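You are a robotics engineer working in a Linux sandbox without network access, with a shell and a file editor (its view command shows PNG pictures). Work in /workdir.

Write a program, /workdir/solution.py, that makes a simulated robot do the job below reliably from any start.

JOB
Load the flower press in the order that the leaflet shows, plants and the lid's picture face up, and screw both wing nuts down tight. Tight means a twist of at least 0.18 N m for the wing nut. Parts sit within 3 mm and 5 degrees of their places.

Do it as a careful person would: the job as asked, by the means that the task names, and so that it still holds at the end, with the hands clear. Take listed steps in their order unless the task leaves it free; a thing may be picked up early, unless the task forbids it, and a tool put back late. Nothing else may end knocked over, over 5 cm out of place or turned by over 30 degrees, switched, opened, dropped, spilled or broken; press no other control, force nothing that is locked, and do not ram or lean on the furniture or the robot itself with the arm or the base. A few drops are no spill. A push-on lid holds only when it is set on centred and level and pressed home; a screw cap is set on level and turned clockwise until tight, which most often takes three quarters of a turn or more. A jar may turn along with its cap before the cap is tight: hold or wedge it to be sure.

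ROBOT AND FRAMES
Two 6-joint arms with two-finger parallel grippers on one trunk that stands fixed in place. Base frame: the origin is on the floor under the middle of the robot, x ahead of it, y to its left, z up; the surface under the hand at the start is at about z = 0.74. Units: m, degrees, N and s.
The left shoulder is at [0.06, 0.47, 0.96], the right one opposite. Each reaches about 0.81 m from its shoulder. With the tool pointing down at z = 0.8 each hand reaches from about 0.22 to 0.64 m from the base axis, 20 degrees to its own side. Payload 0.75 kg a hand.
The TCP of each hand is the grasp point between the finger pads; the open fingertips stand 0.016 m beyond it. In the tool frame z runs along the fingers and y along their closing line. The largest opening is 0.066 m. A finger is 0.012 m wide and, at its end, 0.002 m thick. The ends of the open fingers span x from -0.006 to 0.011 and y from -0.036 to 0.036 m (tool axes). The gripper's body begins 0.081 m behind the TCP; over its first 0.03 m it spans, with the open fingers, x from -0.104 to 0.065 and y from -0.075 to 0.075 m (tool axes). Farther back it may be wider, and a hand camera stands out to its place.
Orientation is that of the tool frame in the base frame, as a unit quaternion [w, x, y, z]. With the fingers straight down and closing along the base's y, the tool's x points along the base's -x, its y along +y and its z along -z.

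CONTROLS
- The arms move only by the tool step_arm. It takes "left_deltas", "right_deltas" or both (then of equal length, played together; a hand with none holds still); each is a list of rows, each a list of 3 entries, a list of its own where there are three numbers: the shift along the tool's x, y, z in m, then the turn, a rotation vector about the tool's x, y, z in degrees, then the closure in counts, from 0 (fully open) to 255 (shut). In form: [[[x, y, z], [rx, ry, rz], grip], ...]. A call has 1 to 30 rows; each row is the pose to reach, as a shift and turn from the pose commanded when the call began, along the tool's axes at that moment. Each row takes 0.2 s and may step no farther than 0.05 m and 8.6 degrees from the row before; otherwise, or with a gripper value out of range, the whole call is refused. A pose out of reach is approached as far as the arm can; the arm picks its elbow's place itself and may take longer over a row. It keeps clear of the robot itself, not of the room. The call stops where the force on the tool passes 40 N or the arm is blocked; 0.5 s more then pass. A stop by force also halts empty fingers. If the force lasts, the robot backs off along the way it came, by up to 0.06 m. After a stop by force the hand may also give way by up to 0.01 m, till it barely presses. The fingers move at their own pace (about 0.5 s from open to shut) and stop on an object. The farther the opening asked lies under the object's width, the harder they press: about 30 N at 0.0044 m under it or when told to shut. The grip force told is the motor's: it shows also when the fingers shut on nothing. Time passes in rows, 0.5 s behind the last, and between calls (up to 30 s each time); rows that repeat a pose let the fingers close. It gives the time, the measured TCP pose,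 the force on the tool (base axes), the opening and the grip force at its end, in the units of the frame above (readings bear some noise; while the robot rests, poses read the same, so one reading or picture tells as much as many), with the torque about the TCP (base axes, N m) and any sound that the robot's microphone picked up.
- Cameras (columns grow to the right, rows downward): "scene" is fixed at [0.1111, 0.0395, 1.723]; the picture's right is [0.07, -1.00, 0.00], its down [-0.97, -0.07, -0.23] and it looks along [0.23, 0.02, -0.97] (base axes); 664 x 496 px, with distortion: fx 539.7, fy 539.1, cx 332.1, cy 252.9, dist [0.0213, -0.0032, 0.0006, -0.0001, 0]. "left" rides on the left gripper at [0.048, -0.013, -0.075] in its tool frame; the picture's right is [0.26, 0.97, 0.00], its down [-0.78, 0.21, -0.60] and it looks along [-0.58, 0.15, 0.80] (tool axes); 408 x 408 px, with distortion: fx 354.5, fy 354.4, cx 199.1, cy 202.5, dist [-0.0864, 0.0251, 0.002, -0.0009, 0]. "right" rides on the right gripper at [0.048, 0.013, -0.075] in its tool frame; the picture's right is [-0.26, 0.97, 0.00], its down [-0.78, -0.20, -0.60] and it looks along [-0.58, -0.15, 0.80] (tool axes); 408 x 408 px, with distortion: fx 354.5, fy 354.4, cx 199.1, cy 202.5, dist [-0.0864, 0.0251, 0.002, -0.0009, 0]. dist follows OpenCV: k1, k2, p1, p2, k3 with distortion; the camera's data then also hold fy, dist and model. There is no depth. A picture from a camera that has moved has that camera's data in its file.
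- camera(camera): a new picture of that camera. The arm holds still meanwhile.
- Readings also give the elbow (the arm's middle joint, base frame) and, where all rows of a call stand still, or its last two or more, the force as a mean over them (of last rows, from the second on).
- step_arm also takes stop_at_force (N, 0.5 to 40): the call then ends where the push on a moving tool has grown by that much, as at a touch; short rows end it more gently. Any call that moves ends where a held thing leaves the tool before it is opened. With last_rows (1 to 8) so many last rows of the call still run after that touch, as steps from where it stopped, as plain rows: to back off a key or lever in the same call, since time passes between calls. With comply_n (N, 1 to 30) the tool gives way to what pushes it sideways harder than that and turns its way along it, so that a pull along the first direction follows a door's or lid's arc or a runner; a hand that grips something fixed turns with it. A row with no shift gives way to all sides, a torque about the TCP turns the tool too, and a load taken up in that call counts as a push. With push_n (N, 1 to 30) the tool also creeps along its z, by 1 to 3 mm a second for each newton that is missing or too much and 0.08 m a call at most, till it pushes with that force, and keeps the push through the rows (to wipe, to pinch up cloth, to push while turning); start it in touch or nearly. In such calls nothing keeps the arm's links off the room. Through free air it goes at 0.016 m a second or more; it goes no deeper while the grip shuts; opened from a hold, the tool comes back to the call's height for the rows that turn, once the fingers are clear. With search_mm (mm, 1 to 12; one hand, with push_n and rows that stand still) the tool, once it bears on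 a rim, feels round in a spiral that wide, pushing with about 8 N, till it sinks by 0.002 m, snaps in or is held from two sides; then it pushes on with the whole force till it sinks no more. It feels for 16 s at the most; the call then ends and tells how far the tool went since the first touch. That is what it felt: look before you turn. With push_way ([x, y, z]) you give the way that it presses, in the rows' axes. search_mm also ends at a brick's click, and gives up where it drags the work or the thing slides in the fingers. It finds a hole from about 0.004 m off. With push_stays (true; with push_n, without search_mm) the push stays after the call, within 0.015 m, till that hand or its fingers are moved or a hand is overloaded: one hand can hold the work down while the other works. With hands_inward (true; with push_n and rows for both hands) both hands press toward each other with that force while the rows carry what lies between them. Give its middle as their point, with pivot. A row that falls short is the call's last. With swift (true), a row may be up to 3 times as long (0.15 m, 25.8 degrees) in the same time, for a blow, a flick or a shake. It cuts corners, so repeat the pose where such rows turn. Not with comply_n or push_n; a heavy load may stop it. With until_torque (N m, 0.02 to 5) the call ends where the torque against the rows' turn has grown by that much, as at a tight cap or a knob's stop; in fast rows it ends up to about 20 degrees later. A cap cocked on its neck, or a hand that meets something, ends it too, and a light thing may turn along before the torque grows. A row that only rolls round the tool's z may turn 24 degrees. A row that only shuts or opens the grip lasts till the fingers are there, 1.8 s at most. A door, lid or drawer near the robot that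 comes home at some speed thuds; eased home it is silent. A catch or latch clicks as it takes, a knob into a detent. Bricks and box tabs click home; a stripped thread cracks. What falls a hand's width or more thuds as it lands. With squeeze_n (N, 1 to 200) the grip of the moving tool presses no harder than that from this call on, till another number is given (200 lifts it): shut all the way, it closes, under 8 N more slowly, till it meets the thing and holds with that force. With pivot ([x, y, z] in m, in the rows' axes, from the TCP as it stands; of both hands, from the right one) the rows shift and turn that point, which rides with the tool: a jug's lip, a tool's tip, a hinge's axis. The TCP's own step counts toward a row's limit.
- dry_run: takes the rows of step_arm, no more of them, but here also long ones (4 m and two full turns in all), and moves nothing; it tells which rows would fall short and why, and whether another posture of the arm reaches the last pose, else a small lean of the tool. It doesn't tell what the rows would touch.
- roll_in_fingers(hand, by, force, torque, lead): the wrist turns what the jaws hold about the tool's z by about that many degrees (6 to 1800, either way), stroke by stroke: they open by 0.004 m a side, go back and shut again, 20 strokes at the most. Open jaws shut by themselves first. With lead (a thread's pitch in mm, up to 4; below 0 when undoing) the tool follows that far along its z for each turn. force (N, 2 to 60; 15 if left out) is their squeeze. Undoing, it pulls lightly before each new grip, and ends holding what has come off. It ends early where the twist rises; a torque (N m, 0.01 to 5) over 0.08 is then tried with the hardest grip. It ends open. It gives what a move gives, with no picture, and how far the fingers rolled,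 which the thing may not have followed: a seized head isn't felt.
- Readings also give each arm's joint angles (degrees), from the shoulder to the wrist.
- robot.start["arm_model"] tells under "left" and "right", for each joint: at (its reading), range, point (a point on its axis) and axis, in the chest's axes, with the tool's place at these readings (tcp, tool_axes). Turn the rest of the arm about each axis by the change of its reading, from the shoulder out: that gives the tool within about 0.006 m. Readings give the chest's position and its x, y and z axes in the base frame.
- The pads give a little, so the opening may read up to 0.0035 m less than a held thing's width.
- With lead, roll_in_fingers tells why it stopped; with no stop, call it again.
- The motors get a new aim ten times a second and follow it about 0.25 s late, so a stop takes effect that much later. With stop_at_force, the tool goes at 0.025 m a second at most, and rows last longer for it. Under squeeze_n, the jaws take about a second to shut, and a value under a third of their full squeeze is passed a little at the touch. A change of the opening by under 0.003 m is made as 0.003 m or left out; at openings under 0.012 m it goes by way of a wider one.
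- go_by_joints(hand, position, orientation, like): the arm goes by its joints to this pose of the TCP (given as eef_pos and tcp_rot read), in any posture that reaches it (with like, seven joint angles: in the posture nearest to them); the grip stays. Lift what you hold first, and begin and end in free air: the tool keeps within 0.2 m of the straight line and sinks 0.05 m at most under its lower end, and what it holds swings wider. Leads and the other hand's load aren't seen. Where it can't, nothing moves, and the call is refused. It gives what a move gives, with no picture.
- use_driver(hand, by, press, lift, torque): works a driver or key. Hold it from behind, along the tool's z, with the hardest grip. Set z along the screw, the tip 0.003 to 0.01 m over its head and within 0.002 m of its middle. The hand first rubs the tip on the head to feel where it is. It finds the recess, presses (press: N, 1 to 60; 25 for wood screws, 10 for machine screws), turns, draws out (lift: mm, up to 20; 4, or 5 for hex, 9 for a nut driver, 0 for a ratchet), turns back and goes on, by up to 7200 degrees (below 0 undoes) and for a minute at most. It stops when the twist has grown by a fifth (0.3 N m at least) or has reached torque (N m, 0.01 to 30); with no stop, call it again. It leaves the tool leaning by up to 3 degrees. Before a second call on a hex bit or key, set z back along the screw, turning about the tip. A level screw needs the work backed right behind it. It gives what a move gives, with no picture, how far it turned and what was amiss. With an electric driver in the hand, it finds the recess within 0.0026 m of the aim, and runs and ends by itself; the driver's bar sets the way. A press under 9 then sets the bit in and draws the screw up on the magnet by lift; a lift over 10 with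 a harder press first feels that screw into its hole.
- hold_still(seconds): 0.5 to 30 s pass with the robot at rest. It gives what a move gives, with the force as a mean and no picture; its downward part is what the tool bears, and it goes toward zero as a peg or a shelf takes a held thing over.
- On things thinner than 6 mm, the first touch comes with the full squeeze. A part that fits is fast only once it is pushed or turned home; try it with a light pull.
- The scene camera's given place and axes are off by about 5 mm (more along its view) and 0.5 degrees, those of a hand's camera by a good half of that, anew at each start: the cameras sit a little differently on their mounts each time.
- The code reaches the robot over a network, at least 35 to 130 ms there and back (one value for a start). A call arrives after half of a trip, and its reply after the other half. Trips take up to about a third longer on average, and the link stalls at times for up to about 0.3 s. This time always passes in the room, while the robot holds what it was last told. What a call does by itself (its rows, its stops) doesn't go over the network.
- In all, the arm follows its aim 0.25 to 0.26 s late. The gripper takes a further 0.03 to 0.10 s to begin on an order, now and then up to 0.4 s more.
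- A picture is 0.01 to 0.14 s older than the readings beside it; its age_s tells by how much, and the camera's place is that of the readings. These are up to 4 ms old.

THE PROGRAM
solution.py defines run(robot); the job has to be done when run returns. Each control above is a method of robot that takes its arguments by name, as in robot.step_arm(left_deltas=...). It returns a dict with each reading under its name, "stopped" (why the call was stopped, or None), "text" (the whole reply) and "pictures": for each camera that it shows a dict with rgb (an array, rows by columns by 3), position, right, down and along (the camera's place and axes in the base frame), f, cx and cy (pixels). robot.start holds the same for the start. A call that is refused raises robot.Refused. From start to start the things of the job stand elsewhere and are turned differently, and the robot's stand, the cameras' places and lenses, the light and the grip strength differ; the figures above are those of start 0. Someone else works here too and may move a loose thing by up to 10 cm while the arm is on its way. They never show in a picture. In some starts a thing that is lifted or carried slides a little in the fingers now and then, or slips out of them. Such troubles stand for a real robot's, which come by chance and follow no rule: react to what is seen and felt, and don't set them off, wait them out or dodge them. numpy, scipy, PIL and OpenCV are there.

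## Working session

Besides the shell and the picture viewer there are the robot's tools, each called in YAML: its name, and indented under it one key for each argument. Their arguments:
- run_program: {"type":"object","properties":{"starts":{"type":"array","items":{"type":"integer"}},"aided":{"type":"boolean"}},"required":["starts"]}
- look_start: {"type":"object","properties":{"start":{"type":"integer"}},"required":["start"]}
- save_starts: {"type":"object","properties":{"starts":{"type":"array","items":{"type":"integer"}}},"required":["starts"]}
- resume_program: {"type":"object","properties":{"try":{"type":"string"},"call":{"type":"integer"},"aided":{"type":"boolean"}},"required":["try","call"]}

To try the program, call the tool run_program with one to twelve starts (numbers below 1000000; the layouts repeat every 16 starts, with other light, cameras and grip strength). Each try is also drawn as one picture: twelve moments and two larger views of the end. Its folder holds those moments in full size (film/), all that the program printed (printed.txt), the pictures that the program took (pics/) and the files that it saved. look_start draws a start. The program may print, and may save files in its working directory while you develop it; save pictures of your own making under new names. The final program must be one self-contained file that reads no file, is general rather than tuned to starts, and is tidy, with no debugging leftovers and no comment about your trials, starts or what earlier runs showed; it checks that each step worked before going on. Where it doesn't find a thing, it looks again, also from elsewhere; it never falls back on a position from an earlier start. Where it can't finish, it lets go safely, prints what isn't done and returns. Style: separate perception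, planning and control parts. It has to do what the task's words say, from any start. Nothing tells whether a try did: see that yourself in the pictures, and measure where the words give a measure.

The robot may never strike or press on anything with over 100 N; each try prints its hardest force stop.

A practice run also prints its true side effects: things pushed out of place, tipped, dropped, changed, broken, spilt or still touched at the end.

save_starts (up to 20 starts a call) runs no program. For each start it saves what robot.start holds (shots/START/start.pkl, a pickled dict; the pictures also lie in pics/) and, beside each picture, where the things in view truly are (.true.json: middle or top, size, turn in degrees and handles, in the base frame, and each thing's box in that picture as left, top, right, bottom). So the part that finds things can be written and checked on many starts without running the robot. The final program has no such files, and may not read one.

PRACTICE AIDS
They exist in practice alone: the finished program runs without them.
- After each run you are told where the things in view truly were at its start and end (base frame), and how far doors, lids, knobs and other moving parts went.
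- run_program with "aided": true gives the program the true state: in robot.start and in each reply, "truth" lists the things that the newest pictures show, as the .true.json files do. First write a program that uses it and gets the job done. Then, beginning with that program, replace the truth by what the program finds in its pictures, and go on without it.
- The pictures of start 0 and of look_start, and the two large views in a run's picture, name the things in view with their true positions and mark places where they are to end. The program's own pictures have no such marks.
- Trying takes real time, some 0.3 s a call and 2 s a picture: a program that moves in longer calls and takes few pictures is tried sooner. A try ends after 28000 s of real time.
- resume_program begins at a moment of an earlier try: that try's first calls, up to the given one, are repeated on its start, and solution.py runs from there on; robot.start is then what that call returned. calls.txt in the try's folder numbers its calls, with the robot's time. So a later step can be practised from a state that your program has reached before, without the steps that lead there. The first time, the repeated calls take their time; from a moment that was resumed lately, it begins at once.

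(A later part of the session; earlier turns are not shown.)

```bash
cd /workdir; cat src/00_head.py src/10_shapes.py src/20_belief.py
```

```text
"""Load the flower press as its leaflet shows and screw both wing nuts tight.

Parts of this file: geometry, the known shapes, perception, planning, control, and the job itself.
Lengths are in metres and angles in radians, unless a name or a comment says otherwise.
"""
import copy
import functools
import heapq
import itertools

import cv2
import numpy as np
from scipy.spatial import ConvexHull
from scipy.spatial.transform import Rotation

MM = 0.001
DEG = np.pi / 180
SIDES = ("left", "right")
OTHER = {"left": "right", "right": "left"}
UP = np.array([0.0, 0.0, 1.0])


class Trouble(Exception):
    """A step did not work out."""


class Stopped(Trouble):
    """A move was ended early by the robot."""


# ======================================================================================================
# Geometry: a pose is a 4 x 4 matrix; a twist is a shift and a turn about the pose's own origin
# ======================================================================================================

def unit(v):
    return v / (np.linalg.norm(v, axis=-1, keepdims=True) + 1e-12)


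def rotation(v):
    """Rotation matrix of a rotation vector."""
    x, y, z = v
    angle = (x * x + y * y + z * z) ** 0.5 + 1e-12
    k = np.array([[0, -z, y], [z, 0, -x], [-y, x, 0]]) / angle
    return np.eye(3) + np.sin(angle) * k + (1 - np.cos(angle)) * k @ k


def rotation_vector(matrix):
    return Rotation.from_matrix(matrix).as_rotvec()


def frame(axes=None, origin=(0, 0, 0)):
    pose = np.eye(4)
    if axes is not None:
        pose[:3, :3] = axes
    pose[:3, 3] = origin
    return pose


def shift(x=0.0, y=0.0, z=0.0):
    return frame(origin=(x, y, z))


def turn(x=0.0, y=0.0, z=0.0):
    return frame(rotation((x, y, z)))


def inverse(pose):
    return frame(pose[:3, :3].T, -pose[:3, :3].T @ pose[:3, 3])


def apply(pose, points):
    return np.asarray(points) @ pose[:3, :3].T + pose[:3, 3]


def nudged(pose, twist):
    return frame(rotation(twist[3:]) @ pose[:3, :3], pose[:3, 3] + twist[:3])


def twist_to(goal, pose):
    return np.r_[goal[:3, 3] - pose[:3, 3], rotation_vector(goal[:3, :3] @ pose[:3, :3].T)]


def twists_from(pose, poses):
    return np.c_[poses[:, :3, 3] - pose[:3, 3], Rotation.from_matrix(poses[:, :3, :3] @ pose[:3, :3].T).as_rotvec()]


def raised(pose, height):
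    return shift(z=height) @ pose


def heading(pose):
    return np.arctan2(pose[1, 0], pose[0, 0])


def slant(pose):
    return np.arccos(np.clip(pose[2, 2], -1, 1))


def wrapped(angle, period=2 * np.pi):
    return (angle + period / 2) % period - period / 2


def angle_about(axis, start, end):
    """The turn about a unit axis that brings one direction nearest to another."""
    return np.arctan2(axis @ np.cross(start, end), start @ end - (axis @ start) * (axis @ end))


def squared_up(matrix):
    u, _, vt = np.linalg.svd(matrix)
    return u @ vt


def spread(lengths, angles):
    """Standard deviations of a twist, from millimetres and degrees."""
    return np.r_[np.broadcast_to(lengths, 3) * MM, np.broadcast_to(angles, 3) * DEG]


DOWN = turn(y=np.pi)


class Kinematics:
    """One arm as its motors read it: waist, shoulder, elbow, forearm roll, wrist pitch, wrist roll."""

    JOINTS = [0, 1, 3, 4, 5, 6]

    def __init__(self, model, chest):
        self.zero = np.radians(model["at"])[self.JOINTS]
        self.limits = np.radians(model["range"])[self.JOINTS].T + np.outer([1, -1], [3, 1, 3, 3, 3, 3]) * DEG
        self.axes = unit(np.array(model["axis"])[self.JOINTS])
        self.points = np.array(model["point"])[self.JOINTS] + chest
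        self.tool = frame(squared_up(np.transpose(model["tool_axes"])), np.add(model["tcp"], chest))
        self.shoulder, elbow, wrist = self.points[[1, 2, 4]]
        self.upper, self.fore = np.linalg.norm(elbow - self.shoulder), np.linalg.norm(wrist - elbow)
        self.wrist_in_tool = apply(inverse(self.tool), wrist)
        self.big_zero = self.zero[:3] - self._big_joints(wrist)

    def chain(self, q):
        """The tool's pose, and a point on each joint's axis with that axis."""
        axes, origin = np.eye(3), np.zeros(3)
        points, directions = [], []
        for axis, point, angle in zip(self.axes, self.points, q - self.zero):
            points.append(axes @ point + origin)
            directions.append(axes @ axis)
            axes = axes @ rotation(axis * angle)
            origin = points[-1] - axes @ point
        return frame(axes, origin) @ self.tool, np.array(points), np.array(directions)

    def forward(self, q):
        return self.chain(q)[0]

    def jacobian(self, q):
        tool, points, axes = self.chain(q)
        return np.c_[np.cross(axes, tool[:3, 3] - points), axes].T

    def refined(self, q, tool):
        """Joint angles that agree both with rounded angles and with a rounded tool pose."""
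        weight = 1 / spread(0.05, 0.05)
        jacobian = self.jacobian(q) * weight[:, None]
        miss = twist_to(tool, self.forward(q)) * weight
        return q + np.linalg.solve(jacobian.T @ jacobian + np.eye(6) / (0.05 * DEG) ** 2, jacobian.T @ miss)

    def read(self, reply, side):
        w, x, y, z = reply[side + "_tcp_rot"]
        tool = frame(Rotation.from_quat([x, y, z, w]).as_matrix(), reply[side + "_eef_pos"])
        return self.refined(np.radians(reply[side + "_joint angles"])[self.JOINTS], tool)

    def load(self, q):
        """Rough torque of the arm's own weight on each joint, in N m."""
        tool, points, axes = self.chain(q)
        centres = np.array([(points[1] + points[2]) / 2, points[3], apply(tool, (-0.01, 0, -0.11))])
        weights = np.array([[0, 0, 0], [8, 7, 8], [0, 7, 8], [0, 0, 8], [0, 0, 8], [0, 0, 8]])
        levers = weights @ centres - weights.sum(1)[:, None] * points
        return axes[:, 1] * levers[:, 0] - axes[:, 0] * levers[:, 1]

    def stretch(self, tool):
        return np.linalg.norm(apply(tool, self.wrist_in_tool) - self.shoulder) / (self.upper + self.fore)

    def _big_joints(self, wrist):
        x, y, z = wrist - self.shoulder
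        cosine = (x * x + y * y + z * z - self.upper ** 2 - self.fore ** 2) / (2 * self.upper * self.fore)
        bend = np.arccos(np.clip(cosine, -1, 1))
        lean = np.arctan2(np.hypot(x, y), z) - np.arctan2(self.fore * np.sin(bend),
                                                          self.upper + self.fore * np.cos(bend))
        return np.array([self.axes[0, 2] * np.arctan2(y, x), lean, bend])

    def posture(self, tool):
        """Joint angles for a tool pose, elbow up and wrist bent down; limits are not looked at."""
        q = self.zero.copy()
        q[:3] = self.big_zero + self._big_joints(apply(tool, self.wrist_in_tool))
        rest = tool[:3, :3] @ self.tool[:3, :3].T
        for axis, angle in zip(self.axes[:3], q - self.zero):
            rest = rotation(-axis * angle) @ rest
        roll, pitch, spin = self.axes[3:]
        bend = angle_about(pitch, roll, spin)
        by_pitch = np.sign(bend) * np.arccos(np.clip(roll @ rest @ spin, -1, 1)) - bend
        by_roll = angle_about(roll, rotation(pitch * by_pitch) @ spin, rest @ spin)
        rest = rotation(-pitch * by_pitch) @ rotation(-roll * by_roll) @ rest
        q[3:] = wrapped(q[3:] + [by_roll, by_pitch, angle_about(spin, pitch, rest @ pitch)])
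        return q

    def wind(self, q):
        """How far the wrist is wound back for a clockwise turn of a tool that points down."""
        return -np.sign(self.axes[5] @ self.tool[:3, 2]) * q[5]

    def strain(self, q):
        """How awkward a posture is: a nearly straight arm is unsteady, and a wrist near its limits is short of room."""
        return (35 * DEG / (q[2] - self.big_zero[2])) ** 2 + (20 * DEG / q[4]) ** 2 + (q[5] / (150 * DEG)) ** 4

    def comfortable(self, q, margin=0.0):
        """Whether a posture keeps clear of the joints' limits, of full stretch and of a straight wrist."""
        room = margin * DEG * np.array([2, 1, 5, 5, 5, 8])
        inside = np.all(q > self.limits[0] + room) and np.all(q < self.limits[1] - room)
        bent = q[2] - self.big_zero[2] > 16 * DEG + room[2] and q[4] > 12 * DEG + room[4]
        return bool(inside and bent and abs(q[3]) < 125 * DEG - room[3])


# ======================================================================================================
# Shapes of the things and of the robot
# ======================================================================================================

WORK_MIDDLE = np.array([0.45, 0.1])
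TABLE_Z = 0.740
BOARD_Z = 0.746
REST_Z = 0.755
BASE_Z = 0.758
BOLT_Z = 0.792
HOLES = np.array([[-0.076, 0, 0], [0.076, 0, 0]])
HOLE_RADIUS = 0.0037
PLATE_LENGTH, PLATE_WIDTH = 0.180, 0.056
OPEN_GAP = 0.0661
FINGERTIP = np.array([0.0038, 0, 0.016])


class Solid:
    """A convex body, given by its corners."""

    def __init__(self, corners):
        self.corners = np.array(corners, float)
        faces = np.unique(ConvexHull(self.corners).equations.round(5), axis=0)
        self.normals, self.offsets = faces[:, :3], faces[:, 3]
        start, end = np.transpose(list(itertools.combinations(self.corners, 2)), (1, 0, 2))
        long = np.linalg.norm(end - start, axis=1) > 0.04
        self.skin = np.vstack([self.corners] + [(start + share * (end - start))[long] for share in (0.25, 0.5, 0.75)])

    def distance(self, points):
        return (points @ self.normals.T + self.offsets).max(-1)

    def hides(self, eye, points, margin):
        rate = (points - eye) @ self.normals.T
        meets = (margin - self.normals @ eye - self.offsets) / np.where(rate == 0, 1e-12, rate)
        enters, leaves = np.where(rate < 0, meets, 0).max(1), np.where(rate >= 0, meets, 1).min(1)
        return (enters > 0) & (enters < leaves)


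def box(x, y, z):
    return Solid(list(itertools.product(x, y, z)))


def ring(radius, count, z=0.0):
    angles = np.arange(count) * 2 * np.pi / count
    return np.c_[radius * np.cos(angles), radius * np.sin(angles), np.full(count, z)]


def between(start, end, fractions):
    return np.asarray(start) + np.outer(fractions, np.subtract(end, start))


class Slab:
    """A flat oblong. Its origin is the middle of its top face, with x along its length."""

    SWELL = 0.1  # by so many pixels its edges are seen too far out

    def __init__(self, length, width, thickness, holes=False, corner=0.003, side_share=0.0):
        self.length, self.width, self.thickness, self.side_share = length, width, thickness, side_share
        self.solids = [box((-length / 2, length / 2), (-width / 2, width / 2), (-thickness, 0))]
        points, normals = [], []
        for normal, out, run in zip(ring(1, 4), [length / 2, width / 2] * 2, [width / 2, length / 2] * 2):
            steps = np.linspace(corner - run, run - corner, int(2 * run / max(0.004, corner / 2)))
            points.append(out * normal + np.outer(steps, np.cross(UP, normal)))
            normals.append(np.tile(normal, (len(steps), 1)))
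        for hole in HOLES if holes else ():
            points.append(hole + ring(HOLE_RADIUS, 12))
            normals.append(-ring(1, 12))
        self.edge = np.concatenate([np.full(len(p), i) for i, p in enumerate(points)])
        self.points, self.normals = np.vstack(points), np.vstack(normals)
        self.border = (self.points - min(0.004, width / 8) * self.normals)[self.edge < 4]
        self.rim = np.vstack([self.points[self.edge < 4][::2], self.solids[0].corners])

    def outline(self, eye, reach):
        """Points, tangents and edge numbers of the top face, with the face on the tangents' left.

        A thin side face moves the edge that is seen down by side_share of it; with None, such edges are left
        out. So are holes, while the search for edges reaches farther (reach, as an angle) than their radius.
        """
        points = self.points.copy()
        facing = ((eye - points) * self.normals).sum(1) > 0
        keep = (self.edge < 4) | (reach * np.linalg.norm(eye - points, axis=1) < 0.8 * HOLE_RADIUS)
        if self.side_share is None:
            keep &= ~facing
        else:
            points[facing, 2] -= self.side_share * self.thickness
        return points[keep], np.cross(UP, self.normals[keep]), self.edge[keep]

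    @staticmethod
    def contrast(profiles, inside, edge):
        """Edge strength: how fast the colour leaves that of the face, the first departure counting most."""
        away = np.linalg.norm(profiles - inside, axis=2)
        change = np.linalg.norm(profiles[:, 2:] - profiles[:, :-2], axis=2)
        before = np.pad(away, ((0, 0), (3, 0)), "edge")[:, :change.shape[1]]
        return change, (away[:, 2:] > away[:, :-2]) / (1 + (before / (20 + 0.2 * np.linalg.norm(inside))) ** 2)


class Block(Slab):
    """A wooden slab that is told from the dark board by its whole silhouette, whatever lies on it."""

    SWELL = -0.5

    def __init__(self, length, width, thickness):
        super().__init__(length, width, thickness, side_share=1.0)

    @staticmethod
    def contrast(profiles, inside, edge):
        """Edge strength: the last fall of the colour's warmth."""
        level = profiles[..., 0] - profiles[..., 2]
        beyond = np.pad(level, ((0, 0), (0, 4)), "edge")[:, 6:] - level.min(1, keepdims=True)
        return level[:, :-2] - level[:, 2:], 1 / (1 + (beyond / 12) ** 2)


class Lid(Slab):
    """A glossy slab. Glare can wipe out its rim, so the yellow middles of its daisies count to its outline."""

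    DAISIES = np.vstack([ring(0.0035, 14) + [x, 0, 0] for x in (-0.0396, 0, 0.0396)])

    def outline(self, eye, reach):
        daisies = self.DAISIES, np.tile(np.cross(UP, ring(1, 14)), (3, 1)), np.repeat([6, 7, 8], 14)
        keep = reach * np.linalg.norm(eye - self.DAISIES, axis=1) < 0.005
        return [np.concatenate([rim, more[keep]]) for rim, more in zip(super().outline(eye, reach), daisies)]

    @staticmethod
    def contrast(profiles, inside, edge):
        """Edge strength: as for any slab at the rim, and the fall of yellowness at the daisies."""
        strength, liking = Slab.contrast(profiles, inside, edge)
        daisy, level = edge[:, None] > 5, profiles[..., :2].min(2) - profiles[..., 2]
        yellow = level.max(1, keepdims=True) > 35
        return np.where(daisy, level[:, :-2] - level[:, 2:], strength), np.where(daisy, yellow, liking)


class Fingers:
    """The edges of the open fingers that a hand's own camera sees, in the tool frame."""

    SWELL = 0.0
    # x, distance outside the pad and z of: the tip's two ends, the far edge's end, the outer edge's ends (mm)
    NEARER = [(9.5, 0, 19.0), (-3.6, 0, 19.7), (-7.2, 0, -25), (15.7, 10.8, -15), (7.86, 2, 16)]
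    FARTHER = [(9.5, 0, 15.4), (-1.39, 0, 15.42), (-9.8, 0, -25), (15.7, 10.14, -15), (8.11, 2, 16)]

    def __init__(self, side, gap):
        points, tangents = [], []
        for sign in (-1, 1):
            corners = np.array(self.NEARER if (sign < 0) == (side == "left") else self.FARTHER) * MM
            a, b, c, d, e = (corners + [0, gap / 2, 0]) * [1, sign, 1]
< truncated lines 361-584 >
...far a point lies from the shoulder, seen from above."""
        return np.linalg.norm((point - apply(self.true_stand(), self.kinematics.shoulder))[:2])

    def pose(self, q=None):
        tool = self.kinematics.forward(self.true_joints(self.q if q is None else q))
        return nudged(self.true_stand() @ tool, self.belief.mean[self.stray])

    def posture(self, tool, margin=0.0):
        """The readings at which the tool truly has this pose, or None where the arm cannot work."""
        state = self.belief.mean
        goal = inverse(self.true_stand()) @ nudged(tool, -state[self.stray])
        if self.kinematics.stretch(goal) > 0.998:
            return None
        true = self.kinematics.posture(goal)
        q = true - state[self.offsets] - state[self.give] * self.kinematics.load(true)
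        return q if self.kinematics.comfortable(q, margin) else None

    def parts(self, q=None, gap=None):
        q = self.q if q is None else q
        links = [(solid, self.true_stand() @ pose) for solid, pose in link_parts(self.kinematics, self.true_joints(q))]
        return gripper_parts(self.pose(q), self.gap if gap is None else gap) + links


class Thing:
    """A camera or a body. Its pose is an uncertain twist of an anchor, in the room or on its holder."""

    def __init__(self, belief, anchor, deviations=None, holder=None, shape=None, kind=None):
        self.belief, self.anchor, self.holder, self.shape, self.kind = belief, anchor, holder, shape, kind
        self.own = belief.add([] if deviations is None else deviations)

    def index(self):
        return np.r_[self.own, self.holder.index()] if self.holder else self.own

    def carried(self):
        return isinstance(self.holder, Hand)

    def local(self):
        return nudged(self.anchor, self.belief.mean[self.own]) if len(self.own) else self.anchor

    def pose(self):
        return self.holder.pose() @ self.local() if self.holder else self.local()

    def put(self, pose, deviations, holder=None):
        """Start afresh from a pose in the room; the deviations are along the holder's axes."""
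        self.holder, self.anchor = holder, inverse(holder.pose()) @ pose if holder else pose
        self.belief.loosen(self.own, deviations, keep=0.0)

    def loosen(self, deviations):
        self.belief.loosen(self.own, deviations)

    def parts(self):
        pose = self.pose()
        return [(solid, pose) for solid in self.shape.solids]


class View:
    """A picture, with the lens model and the camera that took it."""

    def __init__(self, picture, camera):
        self.camera = camera
        self.image = np.asarray(picture["rgb"], np.float32)
        self.focal = np.array([picture["f"], picture.get("fy", picture["f"])])
        self.centre = np.array([picture["cx"], picture["cy"]])
        self.distortion = np.array(picture.get("dist", np.zeros(5)), float)
        self.size = np.array(self.image.shape[1::-1])

    def pixels(self, points):
        """Where points in the camera's own frame are seen."""
        depth = np.maximum(points[..., 2], 1e-3)
        x, y = np.clip(points[..., 0] / depth, -1.2, 1.2), np.clip(points[..., 1] / depth, -1.2, 1.2)
        k1, k2, p1, p2, k3 = self.distortion.tolist()
        r2 = x * x + y * y
        gain = 1 + r2 * (k1 + r2 * (k2 + r2 * k3))
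        return np.stack([x * gain + 2 * p1 * x * y + p2 * (r2 + 2 * x * x),
                         y * gain + 2 * p2 * x * y + p1 * (r2 + 2 * y * y)], -1) * self.focal + self.centre

    def project(self, points):
        return self.pixels(apply(inverse(self.camera.pose()), points))

    def on_level(self, pixels, z):
        """The points at height z that these pixels show."""
        lens = np.array([[self.focal[0], 0, self.centre[0]], [0, self.focal[1], self.centre[1]], [0, 0, 1]])
        flat = cv2.undistortPoints(np.reshape(pixels, (-1, 1, 2)).astype(float), lens, self.distortion)[:, 0]
        pose = self.camera.pose()
        rays = np.c_[flat, np.ones(len(flat))] @ pose[:3, :3].T
        return pose[:3, 3] + rays * ((z - pose[2, 3]) / np.minimum(rays[:, 2], -1e-3))[:, None]

    def shows(self, pixels, border=2):
        return np.all((pixels > border) & (pixels < self.size - 1 - border), -1)

    def sample(self, pixels, image=None):
        grid = pixels.astype(np.float32).reshape(len(pixels), -1, 2)
        image = self.image if image is None else image
        values = cv2.remap(image, grid, None, cv2.INTER_LINEAR, borderMode=cv2.BORDER_REPLICATE)
        return values.reshape(pixels.shape[:-1] + image.shape[2:])


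def picture_pose(picture):
    axes = np.column_stack([picture["right"], picture["down"], picture["along"]])
    return frame(squared_up(axes), picture["position"])


class Edges:
    """The outline of one thing in one view: where it is expected, and where it is found within reach (pixels)."""

    def __init__(self, view, thing, screens, reach):
        self.view, self.thing, self.reach = view, thing, reach
        camera, pose = view.camera.pose(), thing.pose()
        to_camera = inverse(camera) @ pose
        points, tangents, edge = thing.shape.outline(inverse(to_camera)[:3, 3], reach / view.focal[0])
        pixels = view.pixels(apply(to_camera, points))
        seen = view.shows(pixels, 4) & (apply(to_camera, points)[:, 2] > 0.02)
        if seen.any():
            seen[seen] = ~hidden(screens, camera[:3, 3], apply(pose, points[seen]))
        along = unit(view.pixels(apply(to_camera, points + 1e-4 * tangents)) - pixels)[seen]
        self.points, self.edge, self.pixels = points[seen], edge[seen], pixels[seen]
        self.normals = np.c_[-along[:, 1], along[:, 0]]
        self.found = np.zeros(len(self.points), bool)
        if seen.any() and reach > 0:
            border = thing.shape.border[np.linalg.norm(thing.shape.border - self.points[:, None], axis=2).argmin(1)]
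            self._search(along, np.median(view.sample(view.pixels(apply(to_camera, border))), 0))

    def _search(self, along, inside):
        steps = np.arange(-self.reach - 2, self.reach + 2.01, 0.5)
        lines = self.pixels[:, None] + steps[:, None] * self.normals[:, None]
        profiles = sum(self.view.sample(lines + side * along[:, None]) for side in (-0.8, 0, 0.8)) / 3
        strength, liking = self.thing.shape.contrast(profiles, inside, self.edge)
        steps = steps[1:-1]
        peaks = (strength > np.roll(strength, 1, 1)) & (strength >= np.roll(strength, -1, 1)) & (strength > 5)
        score = strength * liking * peaks * (np.abs(steps) <= self.reach) * np.exp(-0.7 * (steps / self.reach) ** 2)
        rows, best = np.arange(len(score)), np.clip(score.argmax(1), 1, len(steps) - 2)
        before, top, after = (strength[rows, best + i] for i in (-1, 0, 1))
        offset = steps[best] + np.clip(0.25 * (before - after) / np.minimum(before - 2 * top + after, -1e-6), -.5, .5)
        self.found = score[rows, best] > 1
        self.pixels = self.pixels + (offset[:, None] - self.thing.shape.SWELL) * self.normals

    def misses(self, camera, pose):
        expected = self.view.pixels(apply(inverse(camera) @ pose, self.points))
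        return ((self.pixels - expected) * self.normals).sum(1)

    def agreeing(self):
        """Which points of the outline lie on an edge of the picture."""
        camera, pose = self.view.camera.pose(), self.thing.pose()
        distances = np.linalg.norm(apply(pose, self.points) - camera[:3, 3], axis=1)
        return self.found & (np.abs(self.misses(camera, pose)) < np.maximum(1, 0.5 * MM * self.view.focal[0] / distances))

    def equations(self, camera, pose):
        """Normal equations for the twists of the camera and the thing.

        Blur may move a whole edge or swell a whole outline, so many points of it do not count as independent.
        """
        points = apply(pose, self.points)
        local = apply(inverse(camera), points)
        slope = self.normals * self.view.focal / local[:, 2:]
        slope = np.c_[slope, -(slope * local[:, :2]).sum(1) / local[:, 2]] @ camera[:3, :3].T
        miss = self.misses(camera, pose)
        weight = self.found / (1 + (miss / max(0.5, self.reach / 3)) ** 2) ** 2 / max(0.4, self.reach / 3) ** 2
        shared = np.c_[0.15 * (self.edge[:, None] == np.unique(self.edge)), np.full(len(miss), 0.3)]
        rows = np.c_[-slope, -np.cross(points - camera[:3, 3], slope), slope, np.cross(points - pose[:3, 3], slope), miss]
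        weighted = shared * weight[:, None]
        coupling = weighted.T @ rows
        normal = rows.T @ (rows * weight[:, None])
        normal -= coupling.T @ np.linalg.solve(np.eye(shared.shape[1]) + shared.T @ weighted, coupling)
        return normal[:12, :12], normal[:12, 12]


class Fit:
    """Moves the belief until the outlines of some things lie on a picture's edges. To be kept or undone."""

    def __init__(self, view, things, screens, reaches=(8, 5, 3, 2, 1.5), guess=None):
        self.belief = belief = view.camera.belief
        self.items, self.start = [view.camera] + things, belief.mean.copy()
        sensitivity = belief.sensitivity(self.items)
        self.gain = belief.covariance @ sensitivity.T
        self.doubt = sensitivity @ self.gain
        self.pull = np.zeros(len(self.doubt))
        if guess is not None:
            self.pull[:6] = np.linalg.solve(self.doubt[:6, :6], twist_to(guess, view.camera.pose()))
            belief.mean = self.start + self.gain @ self.pull
        for reach in reaches:
            parts = screens()
            self.edges = [Edges(view, thing, [part for owner, part in parts if owner is not thing], reach)
                          for thing in things]
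            for _ in range(3):
                self._improve()
        self.agreeing = {edges.thing: edges.agreeing() for edges in self.edges}
        self.support = {thing: (agreeing.sum(), len(agreeing)) for thing, agreeing in self.agreeing.items()}

    def _improve(self):
        size = len(self.pull)
        self.information, gradient = np.zeros((size, size)), np.zeros(size)
        camera = self.items[0].pose()
        for i, edges in enumerate(self.edges, 1):
            if edges.found.any():
                index = np.r_[0:6, 6 * i:6 * i + 6]
                normal, slope = edges.equations(camera, edges.thing.pose())
                self.information[np.ix_(index, index)] += normal
                gradient[index] += slope
        self.system = np.eye(size) + self.information @ self.doubt
        self.pull = np.linalg.solve(self.system, gradient + self.information @ self.doubt @ self.pull)
        self.belief.mean = self.start + self.gain @ self.pull

    def share(self):
        """The share of the visible outlines that was found, and the number of points found."""
        found, expected = np.sum(list(self.support.values()), 0)
        return found / max(expected, 1), found

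    def verdict(self, thing):
        """Whether the picture shows a thing at its pose; None if it shows too little of it.

        The long edges of a slab would fit anywhere along them, so an end, a hole or a mark has to fit too.
        """
        if thing not in self.agreeing:
            return False
        agreeing, edge = self.agreeing[thing], self.edges[self.items.index(thing) - 1].edge
        if len(agreeing) < 15:
            return None
        if thing.kind == "nut":
            return bool(agreeing.mean() >= 0.5)
        marks = np.array([agreeing[edge == number].mean() for number in set(edge) - {1, 3} if (edge == number).sum() > 4])
        if agreeing.mean() < 0.5 and np.sum(marks > 0.75) < 2:
            return False
        return bool(marks.max() > 0.5) if len(marks) else None

    def keep(self):
        change = self.gain @ np.linalg.solve(self.system, self.information) @ self.gain.T
        self.belief.covariance -= (change + change.T) / 2

    def undo(self):
        self.belief.mean = self.start


def anneal(score, poses, factor, stages, rng, population=1500):
    """Random search for the best of some poses, ever finer.

    score(poses, blur) rates a stack of poses; factor turns unit noise into twists; each stage gives the blur,
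    how many poses survive it, and how widely their offspring scatter.
    """
    for blur, survivors, scatter in stages:
        rating = score(poses, blur)
        order = np.argsort(-rating)[:survivors]
        best, best_rating = poses[order[0]], rating[order[0]]
        poses = scattered(np.repeat(poses[order], population // survivors, 0), factor * scatter, rng)
        poses[0] = best
    return best, best_rating


def scattered(poses, factor, rng):
    twists = rng.normal(size=(len(poses), 6)) @ factor.T
    poses = poses.copy()
    poses[:, :3, :3] = Rotation.from_rotvec(twists[:, 3:]).as_matrix() @ poses[:, :3, :3]
    poses[:, :3, 3] += twists[:, :3]
    return poses


def edge_field(view, blur):
    """For each pixel the direction of its colour edge, as a double-angle vector of at most unit length."""
    smooth = cv2.GaussianBlur(np.sqrt(view.image), (0, 0), 0.8)
    dx, dy = (cv2.Sobel(smooth, cv2.CV_32F, *order) / 8 for order in ((1, 0), (0, 1)))
    xx, yy, xy = (dx * dx).sum(2), (dy * dy).sum(2), (dx * dy).sum(2)
    field = np.dstack([xx - yy, 2 * xy]) / (xx + yy + 0.15)[..., None]
    return cv2.GaussianBlur(field, (0, 0), blur) * np.float32(np.hypot(1, blur / 1.5))


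def edge_agreement(view, field, pixels, along):
    """How well outline points with these directions agree with an edge field, from 0 to 1 each."""
    x, y = np.moveaxis(unit(along), -1, 0)
    values = view.sample(pixels, field)
    return np.clip(values[..., 0] * (y * y - x * x) - values[..., 1] * 2 * x * y, 0, 1) * view.shows(pixels)


def search_camera(view, things, rng):
    """The camera pose, within what is believed of it, at which the things' outlines best fit the picture."""
    camera, doubt = view.camera.pose(), view.camera.belief.doubt(view.camera)
    factor = np.linalg.cholesky(doubt + np.diag(spread(0.3, 0.1) ** 2))
    points, tangents = [], []
    for thing in things:
        pose, rim = thing.pose(), np.flatnonzero(thing.shape.edge < 4)[::3]
        points.append(apply(pose, thing.shape.points[rim]))
        tangents.append(np.cross(UP, thing.shape.normals[rim]) @ pose[:3, :3].T)
    points, tangents = np.vstack(points), np.vstack(tangents)
    near = view.shows(view.project(points), -40)
    if near.sum() < 10:
        return camera
    points, along = points[near], (view.project(points + 1e-4 * tangents) - view.project(points))[near]

    def score(poses, blur):
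        pixels = view.pixels((points - poses[:, None, :3, 3]) @ poses[:, :3, :3])
        surprise = np.square(np.linalg.solve(factor, twists_from(camera, poses).T)).sum(0)
        return edge_agreement(view, edge_field(view, blur), pixels, along).sum(1) - 0.15 * surprise

    stages = ((8, 60, 0.3), (5, 30, 0.12), (3, 15, 0.05), (1.5, 5, 0.025), (1.5, 1, 0))
    return anneal(score, scattered(np.tile(camera, (4000, 1, 1)), 1.2 * factor, rng), factor, stages, rng)[0]
```

```bash
cd /workdir; sed -n 140,293p src/10_shapes.py; sed -n 1,80p src/20_belief.py
```

```text
    FARTHER = [(9.5, 0, 15.4), (-1.39, 0, 15.42), (-9.8, 0, -25), (15.7, 10.14, -15), (8.11, 2, 16)]

    def __init__(self, side, gap):
        points, tangents = [], []
        for sign in (-1, 1):
            corners = np.array(self.NEARER if (sign < 0) == (side == "left") else self.FARTHER) * MM
            a, b, c, d, e = (corners + [0, gap / 2, 0]) * [1, sign, 1]
            for start, end, fractions in ((a, b, np.linspace(0.25, 0.75, 8)), (b, c, np.linspace(0.06, 0.9, 16)),
                                          (d, e, np.linspace(0.2, 0.85, 14))):
                points.append(between(start, end, fractions))
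                tangents.append(np.tile(sign * unit(end - start), (len(fractions), 1)))
        self.edge = np.concatenate([np.full(len(p), i) for i, p in enumerate(points)])
        self.points, self.tangents = np.vstack(points), np.vstack(tangents)
        self.border, self.solids = self.points, []

    def outline(self, eye, reach):
        return self.points, self.tangents, self.edge

    @staticmethod
    def contrast(profiles, inside, edge):
        """Edge strength: the first rise from black."""
        level = profiles.max(2)
        return level[:, 2:] - level[:, :-2], 15 / (15 + np.maximum.accumulate(level, 1)[:, :-2])


def redness(colours):
    """From 0 to 1: how surely colours belong to a wing nut."""
    red, green, blue = np.moveaxis(colours, -1, 0)
    return np.clip(((red - np.maximum(green, blue) - 0.6 * np.abs(green - blue)) / (red + green + 25) - 0.1) / 0.3, 0, 1)


class WingNut:
    """A wing nut. Its origin is the middle of its underside, with z along the bore and x along the wings."""

    SWELL = 0.0
    HUB = (8.0, 7.2, 12.1)  # radius at the foot and at the top, and height (mm)
    WING = [(6.5, 2), (12.8, 2.8), (18.9, 10.3), (20, 14), (18.8, 19.2), (15.5, 21), (10.8, 20.3), (5.9, 12)]
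    WING_THICKNESS = 3.5
    TIPS = np.array([[-0.020, 0, 0.014], [0.020, 0, 0.014]])

    def __init__(self):
        foot, top, height = np.array(self.HUB) * MM
        wing = np.array([(x, y * self.WING_THICKNESS / 2, z) for x, z in self.WING for y in (-1, 1)]) * MM
        self.solids = [Solid(np.r_[ring(foot, 20), ring(top, 20, height)]), Solid(wing), Solid(wing * [-1, 1, 1])]
        self.corners = np.vstack([solid.corners for solid in self.solids])
        self.border = np.array([solid.corners.mean(0) for solid in self.solids])
        self.rim, self.middle = self.corners, np.array([0, 0, 0.010])

    def outline(self, eye, reach):
        """Points, tangents and part numbers of the silhouette."""
        sight = unit(self.middle - eye)
        across = unit(np.cross(sight, np.eye(3)[np.abs(sight).argmin()]))
        points, tangents, edge = [], [], []
        for number, solid in enumerate(self.solids):
            rays = solid.corners - eye
            flat = rays @ np.c_[across, np.cross(across, sight)] / (rays @ sight)[:, None]
            loop = solid.corners[ConvexHull(flat).vertices]
            runs = np.roll(loop, -1, 0) - loop
            ends = np.cumsum(np.linalg.norm(runs, axis=1))
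            marks = np.arange(0.5 * MM, ends[-1], 1.2 * MM)
            run = np.searchsorted(ends, marks)
            rim = loop[run] + runs[run] + unit(runs[run]) * (marks - ends[run])[:, None]
            free = ~hidden([(other, np.eye(4)) for other in self.solids if other is not solid], eye,
                           2 * rim - eye, 0.6 * MM)
            points.append(rim[free])
            tangents.append(unit(runs[run])[free])
            edge.append(np.full(free.sum(), number))
        return np.vstack(points), np.vstack(tangents), np.concatenate(edge)

    @staticmethod
    def contrast(profiles, inside, edge):
        """Edge strength: the fall of redness."""
        level = redness(profiles)
        return 60 * (level[:, :-2] - level[:, 2:]), 1.0


NUT = WingNut()
BOARD = Slab(0.4692, 0.3594, BOARD_Z - TABLE_Z, corner=0.02, side_share=None)
BASE = Block(0.200, 0.064, BASE_Z - BOARD_Z)
REST = Slab(0.120, 0.028, REST_Z - BOARD_Z)
PLATES = {"card": Slab(PLATE_LENGTH, PLATE_WIDTH, 0.004, holes=True),
          "pansy": Slab(PLATE_LENGTH, PLATE_WIDTH, 0.002, holes=True, side_share=0.35),
          "fern": Slab(PLATE_LENGTH, PLATE_WIDTH, 0.002, holes=True, side_share=0.35),
          "lid": Lid(PLATE_LENGTH, PLATE_WIDTH, 0.012, holes=True)}
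LEAFLET_ORDER = ("card", "pansy", "card", "fern", "card", "lid")

# The kit, in the frame of the base's top face: x along the base, y toward the leaflet
BOARD_PLACE = shift(0, -0.050, BOARD_Z - BASE_Z)
REST_PLACES = [shift(x, y, REST_Z - BASE_Z) for x in (-0.115, 0.115) for y in (-0.175, -0.087, 0.085)]
BOLTS = [Solid(hole + np.r_[ring(0.0025, 6), ring(0.0025, 6, BOLT_Z - BASE_Z)]) for hole in HOLES]
LEAFLET = Solid([(x, y, z + TABLE_Z - BASE_Z) for x in (-0.21, 0.21)
                 for y, z in ((0.1385, 0), (0.332, 0.265), (0.40, 0))])

# The gripper, in the tool frame; the y of a finger counts from its pad
FINGER = Solid([(x, y, z) for xs, back, z in (((-0.002, 0.0095), 0.002, 0.016), ((-0.019, 0.027), 0.027, -0.081))
                for x in xs for y in (0, back)])
PALM = [box((-0.030, 0.030), (-0.075, 0.075), (-0.111, -0.081)), box((-0.104, 0), (-0.025, 0.025), (-0.13, -0.081)),
        box((0.03, 0.07), (-0.035, 0.035), (-0.115, -0.068)), box((-0.05, 0.05), (-0.04, 0.04), (-0.23, -0.11))]
LINK = box((-0.055, 0.055), (-0.05, 0.05), (-0.03, 0.33))
TRUNK = [(solid, np.eye(4)) for solid in [box((-0.3, 0.18), (-0.7, 0.7), (0.6, 0.835))]
         + [box((-0.1, 0.2), (y - 0.11, y + 0.11), (0.6, 0.955)) for y in (-0.47, 0.47)]]
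CAMERA_MOUNTS = {"left": frame(rotation((-0.54367, -0.4187, 1.26389)), (0.0483, -0.0126, -0.0748)),
                 "right": frame(rotation((-0.44817, -0.58213, 1.75979)), (0.0481, 0.0127, -0.0749))}


def gripper_parts(tool, gap):
    """The solids of a gripper, each with its pose."""
    finger = shift(y=gap / 2)
    return [(FINGER, tool @ finger), (FINGER, tool @ np.diag([1, -1, 1, 1]) @ finger)] + [(s, tool) for s in PALM]


def turned(tool, angle):
    """A tool pose turned clockwise about the upright through the fingertips."""
    pivot = frame(origin=apply(tool, FINGERTIP))
    return pivot @ turn(z=-angle) @ inverse(pivot) @ tool


def link_parts(kinematics, q):
    """The solids of the upper arm and the forearm, each with its pose."""
    _, points, axes = kinematics.chain(q)
    parts = []
    for start, end in (points[[1, 2]], points[[2, 4]]):
        along = unit(end - start)
        parts.append((LINK, frame(np.c_[np.cross(axes[1], along), axes[1], along], start)))
    return parts


def hidden(parts, eye, points, margin=MM):
    """Which points the parts hide from an eye."""
    behind = np.zeros(len(points), bool)
    for solid, pose in parts:
        back = inverse(pose)
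        behind |= solid.hides(apply(back, eye), apply(back, points), margin)
    return behind


def floor(slabs, points, margin=0.0):
    """The height of what lies under each point, of slabs with their poses that are taken as larger by a margin."""
    heights = np.full(len(points), TABLE_Z)
    for shape, pose in slabs:
        local = apply(inverse(pose), points)
        over = np.all(np.abs(local[:, :2]) < np.array([shape.length, shape.width]) / 2 + margin, 1)
        heights = np.where(over, np.maximum(heights, points[:, 2] - local[:, 2] / pose[2, 2]), heights)
    return heights


def skin(parts):
    """Points spread over the parts."""
    return np.vstack([apply(pose, solid.skin) for solid, pose in parts])


def clearance(parts, points):
    """How near the points come to the parts; less than zero inside them."""
    return min((solid.distance(apply(inverse(pose), points)).min() for solid, pose in parts), default=1.0)


# ======================================================================================================
# Perception I: what is believed about cameras, hands and things, and how pictures correct it
# ======================================================================================================

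class Belief:
    """Everything that is uncertain, as one Gaussian. Its owners keep the index of their own part."""

    def __init__(self):
        self.mean, self.covariance = np.zeros(0), np.zeros((0, 0))

    def add(self, deviations):
        count = len(deviations)
        self.mean = np.pad(self.mean, (0, count))
        self.covariance = np.pad(self.covariance, (0, count))
        index = np.arange(len(self.mean) - count, len(self.mean))
        self.loosen(index, deviations)
        return index

    def loosen(self, index, deviations, keep=1.0):
        """Keep a share of what is known of a part, and add new doubt."""
        self.mean[index] *= keep
        self.covariance[index] *= keep
        self.covariance[:, index] *= keep
        self.covariance[index, index] += np.square(deviations)

    def sensitivity(self, items):
        """How the poses of the items move with the state: six rows for each."""
        matrix = np.zeros((6 * len(items), len(self.mean)))
        for row, item in enumerate(items):
            pose = item.pose()
            for i in item.index():
                self.mean[i] += 1e-6
                moved = item.pose()
                self.mean[i] -= 1e-6
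                spin = moved[:3, :3] @ pose[:3, :3].T
                matrix[6 * row:6 * row + 6, i] = np.r_[moved[:3, 3] - pose[:3, 3], spin[[2, 0, 1], [1, 2, 0]]] / 1e-6
        return matrix

    def doubt(self, item):
        """Covariance of an item's pose."""
        matrix = self.sensitivity([item])
        return matrix @ self.covariance @ matrix.T


class Hand:
    """Where a tool truly is for what the motors read: offsets of joints and stand, and give under load."""

    STRAY = spread(0.5, 0.12)

    def __init__(self, belief, kinematics, q):
        self.belief, self.kinematics, self.q, self.gap = belief, kinematics, q, OPEN_GAP
        self.offsets = belief.add(np.array([0.9, 0.9, 0.9, 2.8, 2.8, 2.8]) * DEG)
        self.give = belief.add(np.array([0, 0.15, 0.2, 0.6, 0.6, 0]) * DEG)
        self.stand = belief.add(spread(12, (0.3, 0.3, 0.05)))
        self.stray = belief.add(self.STRAY)

    def index(self):
        return np.r_[self.offsets, self.give, self.stand, self.stray]

    def moved_to(self, q, gap):
        """Take new readings. What the model cannot explain is forgotten as the posture changes."""
        keep = np.exp(-np.linalg.norm(q - self.q) / (40 * DEG) - 0.02)
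        self.belief.loosen(self.stray, self.STRAY * np.sqrt(1 - keep ** 2), keep)
        self.q, self.gap = q, gap

    def true_joints(self, q):
        state = self.belief.mean
        return q + state[self.offsets] + state[self.give] * self.kinematics.load(q)

    def true_stand(self):
        shoulder = frame(origin=self.kinematics.shoulder)
        return nudged(shoulder, self.belief.mean[self.stand]) @ inverse(shoulder)

    def distance(self, point):
        """How far a point lies from the shoulder, seen from above."""
        return np.linalg.norm((point - apply(self.true_stand(), self.kinematics.shoulder))[:2])

    def pose(self, q=None):
```

```bash
cd /workdir; cat src/50_plan.py src/55_plan_plates.py
```

```text
# ======================================================================================================
# Planning I: room to move, ways through it and places to look from
# ======================================================================================================

TRUNK_SKIN = skin(TRUNK)


class Room:
    """What one arm has to keep clear of, as things stand. The other arm may be given a planned posture."""

    def __init__(self, scene, side, ignore=(), other_q=None, other_arm=True):
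        self.scene, self.side, self.hand, self.ignore = scene, side, scene.hands[side], ignore
        self.load = [(solid, thing.local()) for thing in scene.held(side) for solid in thing.shape.solids]
        other = scene.hands[OTHER[side]]
        self.other = other.parts(other_q) if other_arm else []
        self.other += [(solid, other.pose(other_q) @ thing.local())
                       for thing in scene.held(OTHER[side]) for solid in thing.shape.solids if other_arm]
        self.other_skin = skin(self.other) if other_arm else np.array([[0, 0, 9.0]])
        things = [thing for thing in scene.fixtures + scene.pieces if not thing.carried() and thing not in ignore]
        self.points = [np.array([[0, 0, 9.0]])]
        self.points += [apply(thing.pose(), thing.shape.rim) for thing in things if thing.kind != "board"]
        self.solids = [part for thing in things for part in thing.parts()]
        self.slabs = scene.slabs(ignore)
        self.leaflet = [(LEAFLET, scene.kit())] if scene.board else []
        if scene.base in things:
            self.points.append(skin([(bolt, scene.base.pose()) for bolt in BOLTS]))
        self.points = np.vstack(self.points)

    def near_work(self, parts):
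        """The gap between some parts and the table with what lies on it."""
        corners = np.vstack([apply(pose, solid.corners) for solid, pose in parts])
        return min(corners[:, 2].min() - TABLE_Z, clearance(self.solids, corners), clearance(parts, self.points))

    def fits(self, q, gap, fingers=MM):
        """Whether the hand can work at a posture: the fingers close to things, all else well clear."""
        parts = self.hand.parts(q, gap)
        return (self.near_trunk(q) > 0 and self.near_work(parts[:2]) > fingers and self.near_work(parts[2:]) > 0.006
                and self.over_floor(parts[:2]) > fingers and self.near_rest(parts) > 0)

    def over_floor(self, parts):
        """How high some parts stand over the slabs that lie under them."""
        corners = np.vstack([apply(pose, solid.corners) for solid, pose in parts])
        return (corners[:, 2] - floor(self.slabs, corners)).min()

    def near_trunk(self, q):
        """The room that is left between the gripper and the robot's own trunk, as the robot reckons it."""
        parts = gripper_parts(self.hand.kinematics.forward(q), OPEN_GAP)
        return min(clearance(TRUNK, skin(parts)), clearance(parts, TRUNK_SKIN)) - 0.008

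    def near_rest(self, parts):
        """The room that is left beyond a safe distance from the leaflet and the other arm."""
        points = skin(parts)
        gap = min(clearance(parts, self.other_skin), clearance(self.other, points)) - 0.02
        return min(gap, clearance(self.leaflet, points) - 0.005)

    def gap(self, q):
        tool = self.hand.pose(q)
        parts = self.hand.parts(q) + [(solid, tool @ pose) for solid, pose in self.load]
        return min(self.near_work(parts), self.near_rest(parts), self.near_trunk(q))

    def straight(self, start, end):
        """The least gap on the way between two postures, along which all joints turn evenly."""
        count = int(np.abs(end - start).max() / (4 * DEG)) + 3
        return min(self.gap(q) for q in between(start, end, np.linspace(0, 1, count)[1:]))

    def route(self, goal):
        """Postures to pass on the way to a goal, the goal included. Where there is no wide way, a closer one will do."""
        start, kinematics = self.hand.q, self.hand.kinematics
        at_ends, direct = min(self.gap(start), self.gap(goal)), self.straight(start, goal)
        for attempt in range(60):
            margin, stops = min(0.020 - 0.0002 * attempt, at_ends - MM), []
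            if direct > margin:
                return [goal]
            for q in (start, goal):
                tool = self.hand.pose(q)
                inward = unit((kinematics.shoulder - tool[:3, 3]) * [1, 1, 0])
                size = 0.05 + 0.004 * attempt
                away = size * (UP * self.scene.rng.uniform(0.4, 1) + inward * self.scene.rng.uniform(0.1, 1))
                stops.append(self.hand.posture(frame(origin=away + self.scene.rng.normal(0, size / 5, 3)) @ tool))
            if all(q is not None for q in stops):
                way = [start] + stops + [goal]
                if all(self.straight(a, b) > margin for a, b in zip(way, way[1:])):
                    return way[1:]
        return None


def camera_poses(target, distances, elevations):
    """Poses of an upright or rolled camera that looks at a target."""
    for distance, elevation, azimuth, roll in itertools.product(distances, elevations, range(-160, 161, 20),
                                                                (0, -45, 45)):
        yield (frame(origin=target) @ turn(z=azimuth * DEG) @ turn(y=(90 + elevation) * DEG)
               @ turn(z=(roll - 90) * DEG) @ shift(z=-distance))


def way_to_view(room, points, distances, elevations, liking=None):
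    """The route to a posture from which the hand's camera sees as many of the points as it can, or None."""
    hand, mount = room.hand, room.scene.cameras[room.side].local()
    options = []
    for camera in camera_poses(points.mean(0), distances, elevations):
        tool = camera @ inverse(mount)
        q = hand.posture(tool, margin=1.0)
        if q is not None:
            local = apply(inverse(camera), points)
            seen = np.all(np.abs(local[:, :2]) < 0.54 * local[:, 2:], 1)
            seen &= ~hidden(room.other + gripper_parts(tool, hand.gap)[:2], camera[:3, 3], points, 3 * MM)
            cost = np.linalg.norm(camera[:3, 3] - points.mean(0)) + 0.03 * np.linalg.norm(q - hand.q)
            options.append((seen.mean() - cost + (liking(camera) if liking else 0), q))
    roomy = (q for _, q in sorted(options, key=lambda option: -option[0]) if room.gap(q) > 0.018)
    return next(filter(None, map(room.route, itertools.islice(roomy, 8))), None)


def survey_views(scene, side, scatter):
    """What a hand looks at in a survey, from what distances and elevations: its own half, the other, the middle."""
    own = -1 if side == "left" else 1
    views = [((0.13 * own, -0.05), (0.17, 0.17), (0.40, 0.45), (55, 65, 75)),
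             ((-0.10 * own, -0.06), (0.15, 0.16), (0.40, 0.46, 0.52), (45, 55, 65)),
             ((0, -0.01), (0.11, 0.10), (0.28, 0.33), (50, 62))]
    for middle, size, distances, elevations in views:
        points = grid((-1, 1), (-1, 1), 0.5).reshape(-1, 3) * [*size, 0] + [*middle + scene.rng.normal(0, scatter, 2), 0]
        yield apply(scene.kit(), points), distances, elevations


def watching_view(thing, pose):
    """What the other hand looks at while a thing is put on the bolts, and from what distances and elevations."""
    if thing.kind == "nut":
        return pose[:3, 3] + np.r_[ring(0.02, 8, 0.03), ring(0.02, 8)], (0.2, 0.25, 0.3, 0.36, 0.42), (25, 35, 45)
    base = shift(*pose[:2, 3], BASE_Z) @ turn(z=heading(pose))
    return np.r_[apply(pose, thing.shape.points), apply(base, BASE.points)], (0.24, 0.29, 0.34, 0.4), (35, 45, 58)


def parking_posture(scene, side):
    """A posture away from the work, in which the arm hides least of it from the scene camera."""
    hand, sign = scene.hands[side], 1 if side == "left" else -1
    middle = scene.board.pose()[:2, 3] if scene.board else WORK_MIDDLE
    work = grid((-0.2, 0.2), (-0.3, 0.3), 0.05, BOARD_Z).reshape(-1, 3) + [*middle, 0]
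    tools = [shift(0.22, 0.47 * sign, 1.0) @ DOWN, shift(0.05, 0.22 * sign, 1.0) @ turn(z=-sign * np.pi / 2) @ DOWN]
    postures = [hand.kinematics.posture(tool) for tool in tools]
    hides = [hidden(hand.parts(q), scene.cameras["scene"].anchor[:3, 3], work).mean() for q in postures]
    return postures[int(hides[1] < hides[0] - 0.04)]


# ======================================================================================================
# Planning II: which plate to move, where to, and how to hold it
# ======================================================================================================

UNLOADABLE = 50.0  # the cost of a place from which no hand can load a plate


class Grip:
    """A way to hold a thing: the hand, the tool's pose in the thing's frame, where the thing is to go, its width."""

    def __init__(self, side, tool, goal=None, width=PLATE_WIDTH, cost=0.0):
        self.side, self.tool, self.goal, self.width, self.cost = side, tool, goal, width, cost


@functools.lru_cache(None)
def plate_grips(shape, care):
    """Tool poses across a plate's width, each with its cost, the cheapest first.

    A lean, a place off the middle or a cant across the plate gives reach, and costs the more, the more care the
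    plate needs at its goal. The depth is that of the higher fingertip.
    """
    thick, grips = shape.thickness > 0.008, []
    depths = [(0.010, 0), (0.007, 1), (0.004, 4)] if thick else [
        (shape.thickness + extra, cost) for extra, cost in ((0.004, 0), (0.002, 1.5), (-0.0002, 5))]
    for lean, offset, cant, half_turn, (depth, cost) in itertools.product(
            range(-56, 57, 8), range(-75, 76, 15), (0, -6, 6), (0, np.pi), depths):
        height = 0.0058 * abs(np.sin(lean * DEG)) - PLATE_WIDTH / 2 * abs(np.sin(cant * DEG)) - depth
        tip = shift(offset * MM, 0, height) @ turn(x=cant * DEG) @ turn(y=lean * DEG) @ turn(z=half_turn) @ DOWN
        cost += care * ((lean / 28) ** 2 + (offset / (22 if thick else 45)) ** 2 + 3 * abs(cant))
        grips.append((cost, tip @ frame(origin=-FINGERTIP)))
    return sorted(grips, key=lambda grip: grip[0])


def working_postures(hand, tool, height=0.05):
    """The postures at a pose and above it, or None if one of them is out of reach."""
    low = hand.posture(tool, margin=0.6)
    high = None if low is None else hand.posture(raised(tool, height), margin=0.0)
    return None if high is None else (low, high)


def plan_carry(scene, plate, goals, start=None, ignore=(), care=1.0):
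    """The best grip with which one hand takes a plate to one of the goals, or None. Each goal comes with a cost."""
    best, least, start = None, np.inf, plate.pose() if start is None else start
    rooms = [Room(scene, side, ignore=[plate, *ignore], other_arm=False) for side in SIDES]
    for (cost, tool), room in itertools.product(plate_grips(plate.shape, care), rooms):
        if not goals or cost + min(extra for extra, _ in goals) > least:
            break
        picking, strain = working_postures(room.hand, start @ tool), room.hand.kinematics.strain
        on_surface = plate.kind != "lid" and apply(tool, FINGERTIP)[2] > -plate.shape.thickness
        placings = [(working_postures(room.hand, raised(goal @ tool, 0.004)), goal, cost + extra)
                    for extra, goal in goals if picking and cost + extra < least]
        placings = [(total + 0.5 * strain(picking[0]) + (0.5 + care) * strain(placing[0]), placing[0], goal)
                    for placing, goal, total in placings if placing]
        placings = sorted((entry for entry in placings if entry[0] < least), key=lambda entry: entry[0])
        if placings and room.fits(picking[0], OPEN_GAP, -0.7 * MM if on_surface else MM) \
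                and room.fits(picking[1], OPEN_GAP):
            for total, q, goal in placings:
                if total < least and room.fits(q, OPEN_GAP, 0):
                    best, least = Grip(room.side, tool, goal, cost=total), total
    return best


def plan_load(scene, plate, start=None):
    """The grip that takes a plate onto the stack. Blotters keep their direction; cards and the lid have none."""
    seat = scene.base.pose() @ shift(z=scene.stack_height() + plate.shape.thickness)
    return plan_carry(scene, plate, [(0, seat)] + [(0, seat @ turn(z=np.pi))] * (plate.kind in ("card", "lid")), start)


def intruders(scene, shape, pose, margin=0.0):
    """The loose things that stand over the top face of a slab or a margin around it, the highest first."""
    found = []
    for thing in scene.loose("nut", *PLATES):
        points = apply(inverse(pose) @ thing.pose(), thing.shape.rim)
        over = np.all(np.abs(points[:, :2]) < np.array([shape.length, shape.width]) / 2 + margin, 1)
        if np.any(points[over, 2] > MM):
            found.append(thing)
    return sorted(found, key=lambda thing: -thing.pose()[2, 3])


def on_rest(scene, plate):
    """Whether a plate lies squarely on one of the rests."""
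    offs = [inverse(scene.kit() @ place) @ plate.pose() for place in REST_PLACES]
    return any(np.abs(off[:2, 3]).max() < 0.012 and abs(off[0, 0]) > np.cos(8 * DEG)
               and abs(off[2, 3] - plate.shape.thickness) < 1.5 * MM for off in offs)


def lay_bys(scene, plate):
    """Free level poses in which a plate can wait, each with its cost.

    They lie on a rest or across two; the lid, which is thick enough to be taken from there, may lie on the table.
    """
    places = [(0, place) for place in REST_PLACES] + [(0.5, shift(0, *place[1:3, 3])) for place in REST_PLACES[:3]]
    places += [(1.5, shift(x, y, TABLE_Z - BASE_Z) @ turn(z=np.pi / 2))
               for x in (-0.29, 0.29) for y in (-0.11, -0.03) if plate.kind == "lid"]
    all_seen = len(scene.loose(*PLATES)) + len(scene.stack) == len(LEAFLET_ORDER)
    for cost, place in places:
        spot = scene.kit() @ place
        there = np.linalg.norm((spot - plate.pose())[:2, 3]) < 0.01 and slant(plate.pose()) < DEG
        press = apply(inverse(spot) @ scene.base.pose(), BASE.rim)
        taken = set(intruders(scene, plate.shape, raised(spot, -0.012), 0.008)) - ({plate} if all_seen else set())
        if not (there or taken or np.all(np.abs(press[:, :2]) < (0.095, 0.042), 1).any()):
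            yield cost, spot @ shift(z=plate.shape.thickness)


def plan_put_aside(scene, plate):
    """The grip that takes a plate to a lay-by, or None. Its cost includes that of loading the plate from there."""
    goals = []
    for (cost, pose), half_turn in itertools.product(lay_bys(scene, plate), (0, np.pi)):
        onward = plan_load(scene, plate, pose @ turn(z=half_turn))
        goals.append((cost + (onward.cost if onward else UNLOADABLE), pose @ turn(z=half_turn)))
    return plan_carry(scene, plate, goals, care=0.4)
```

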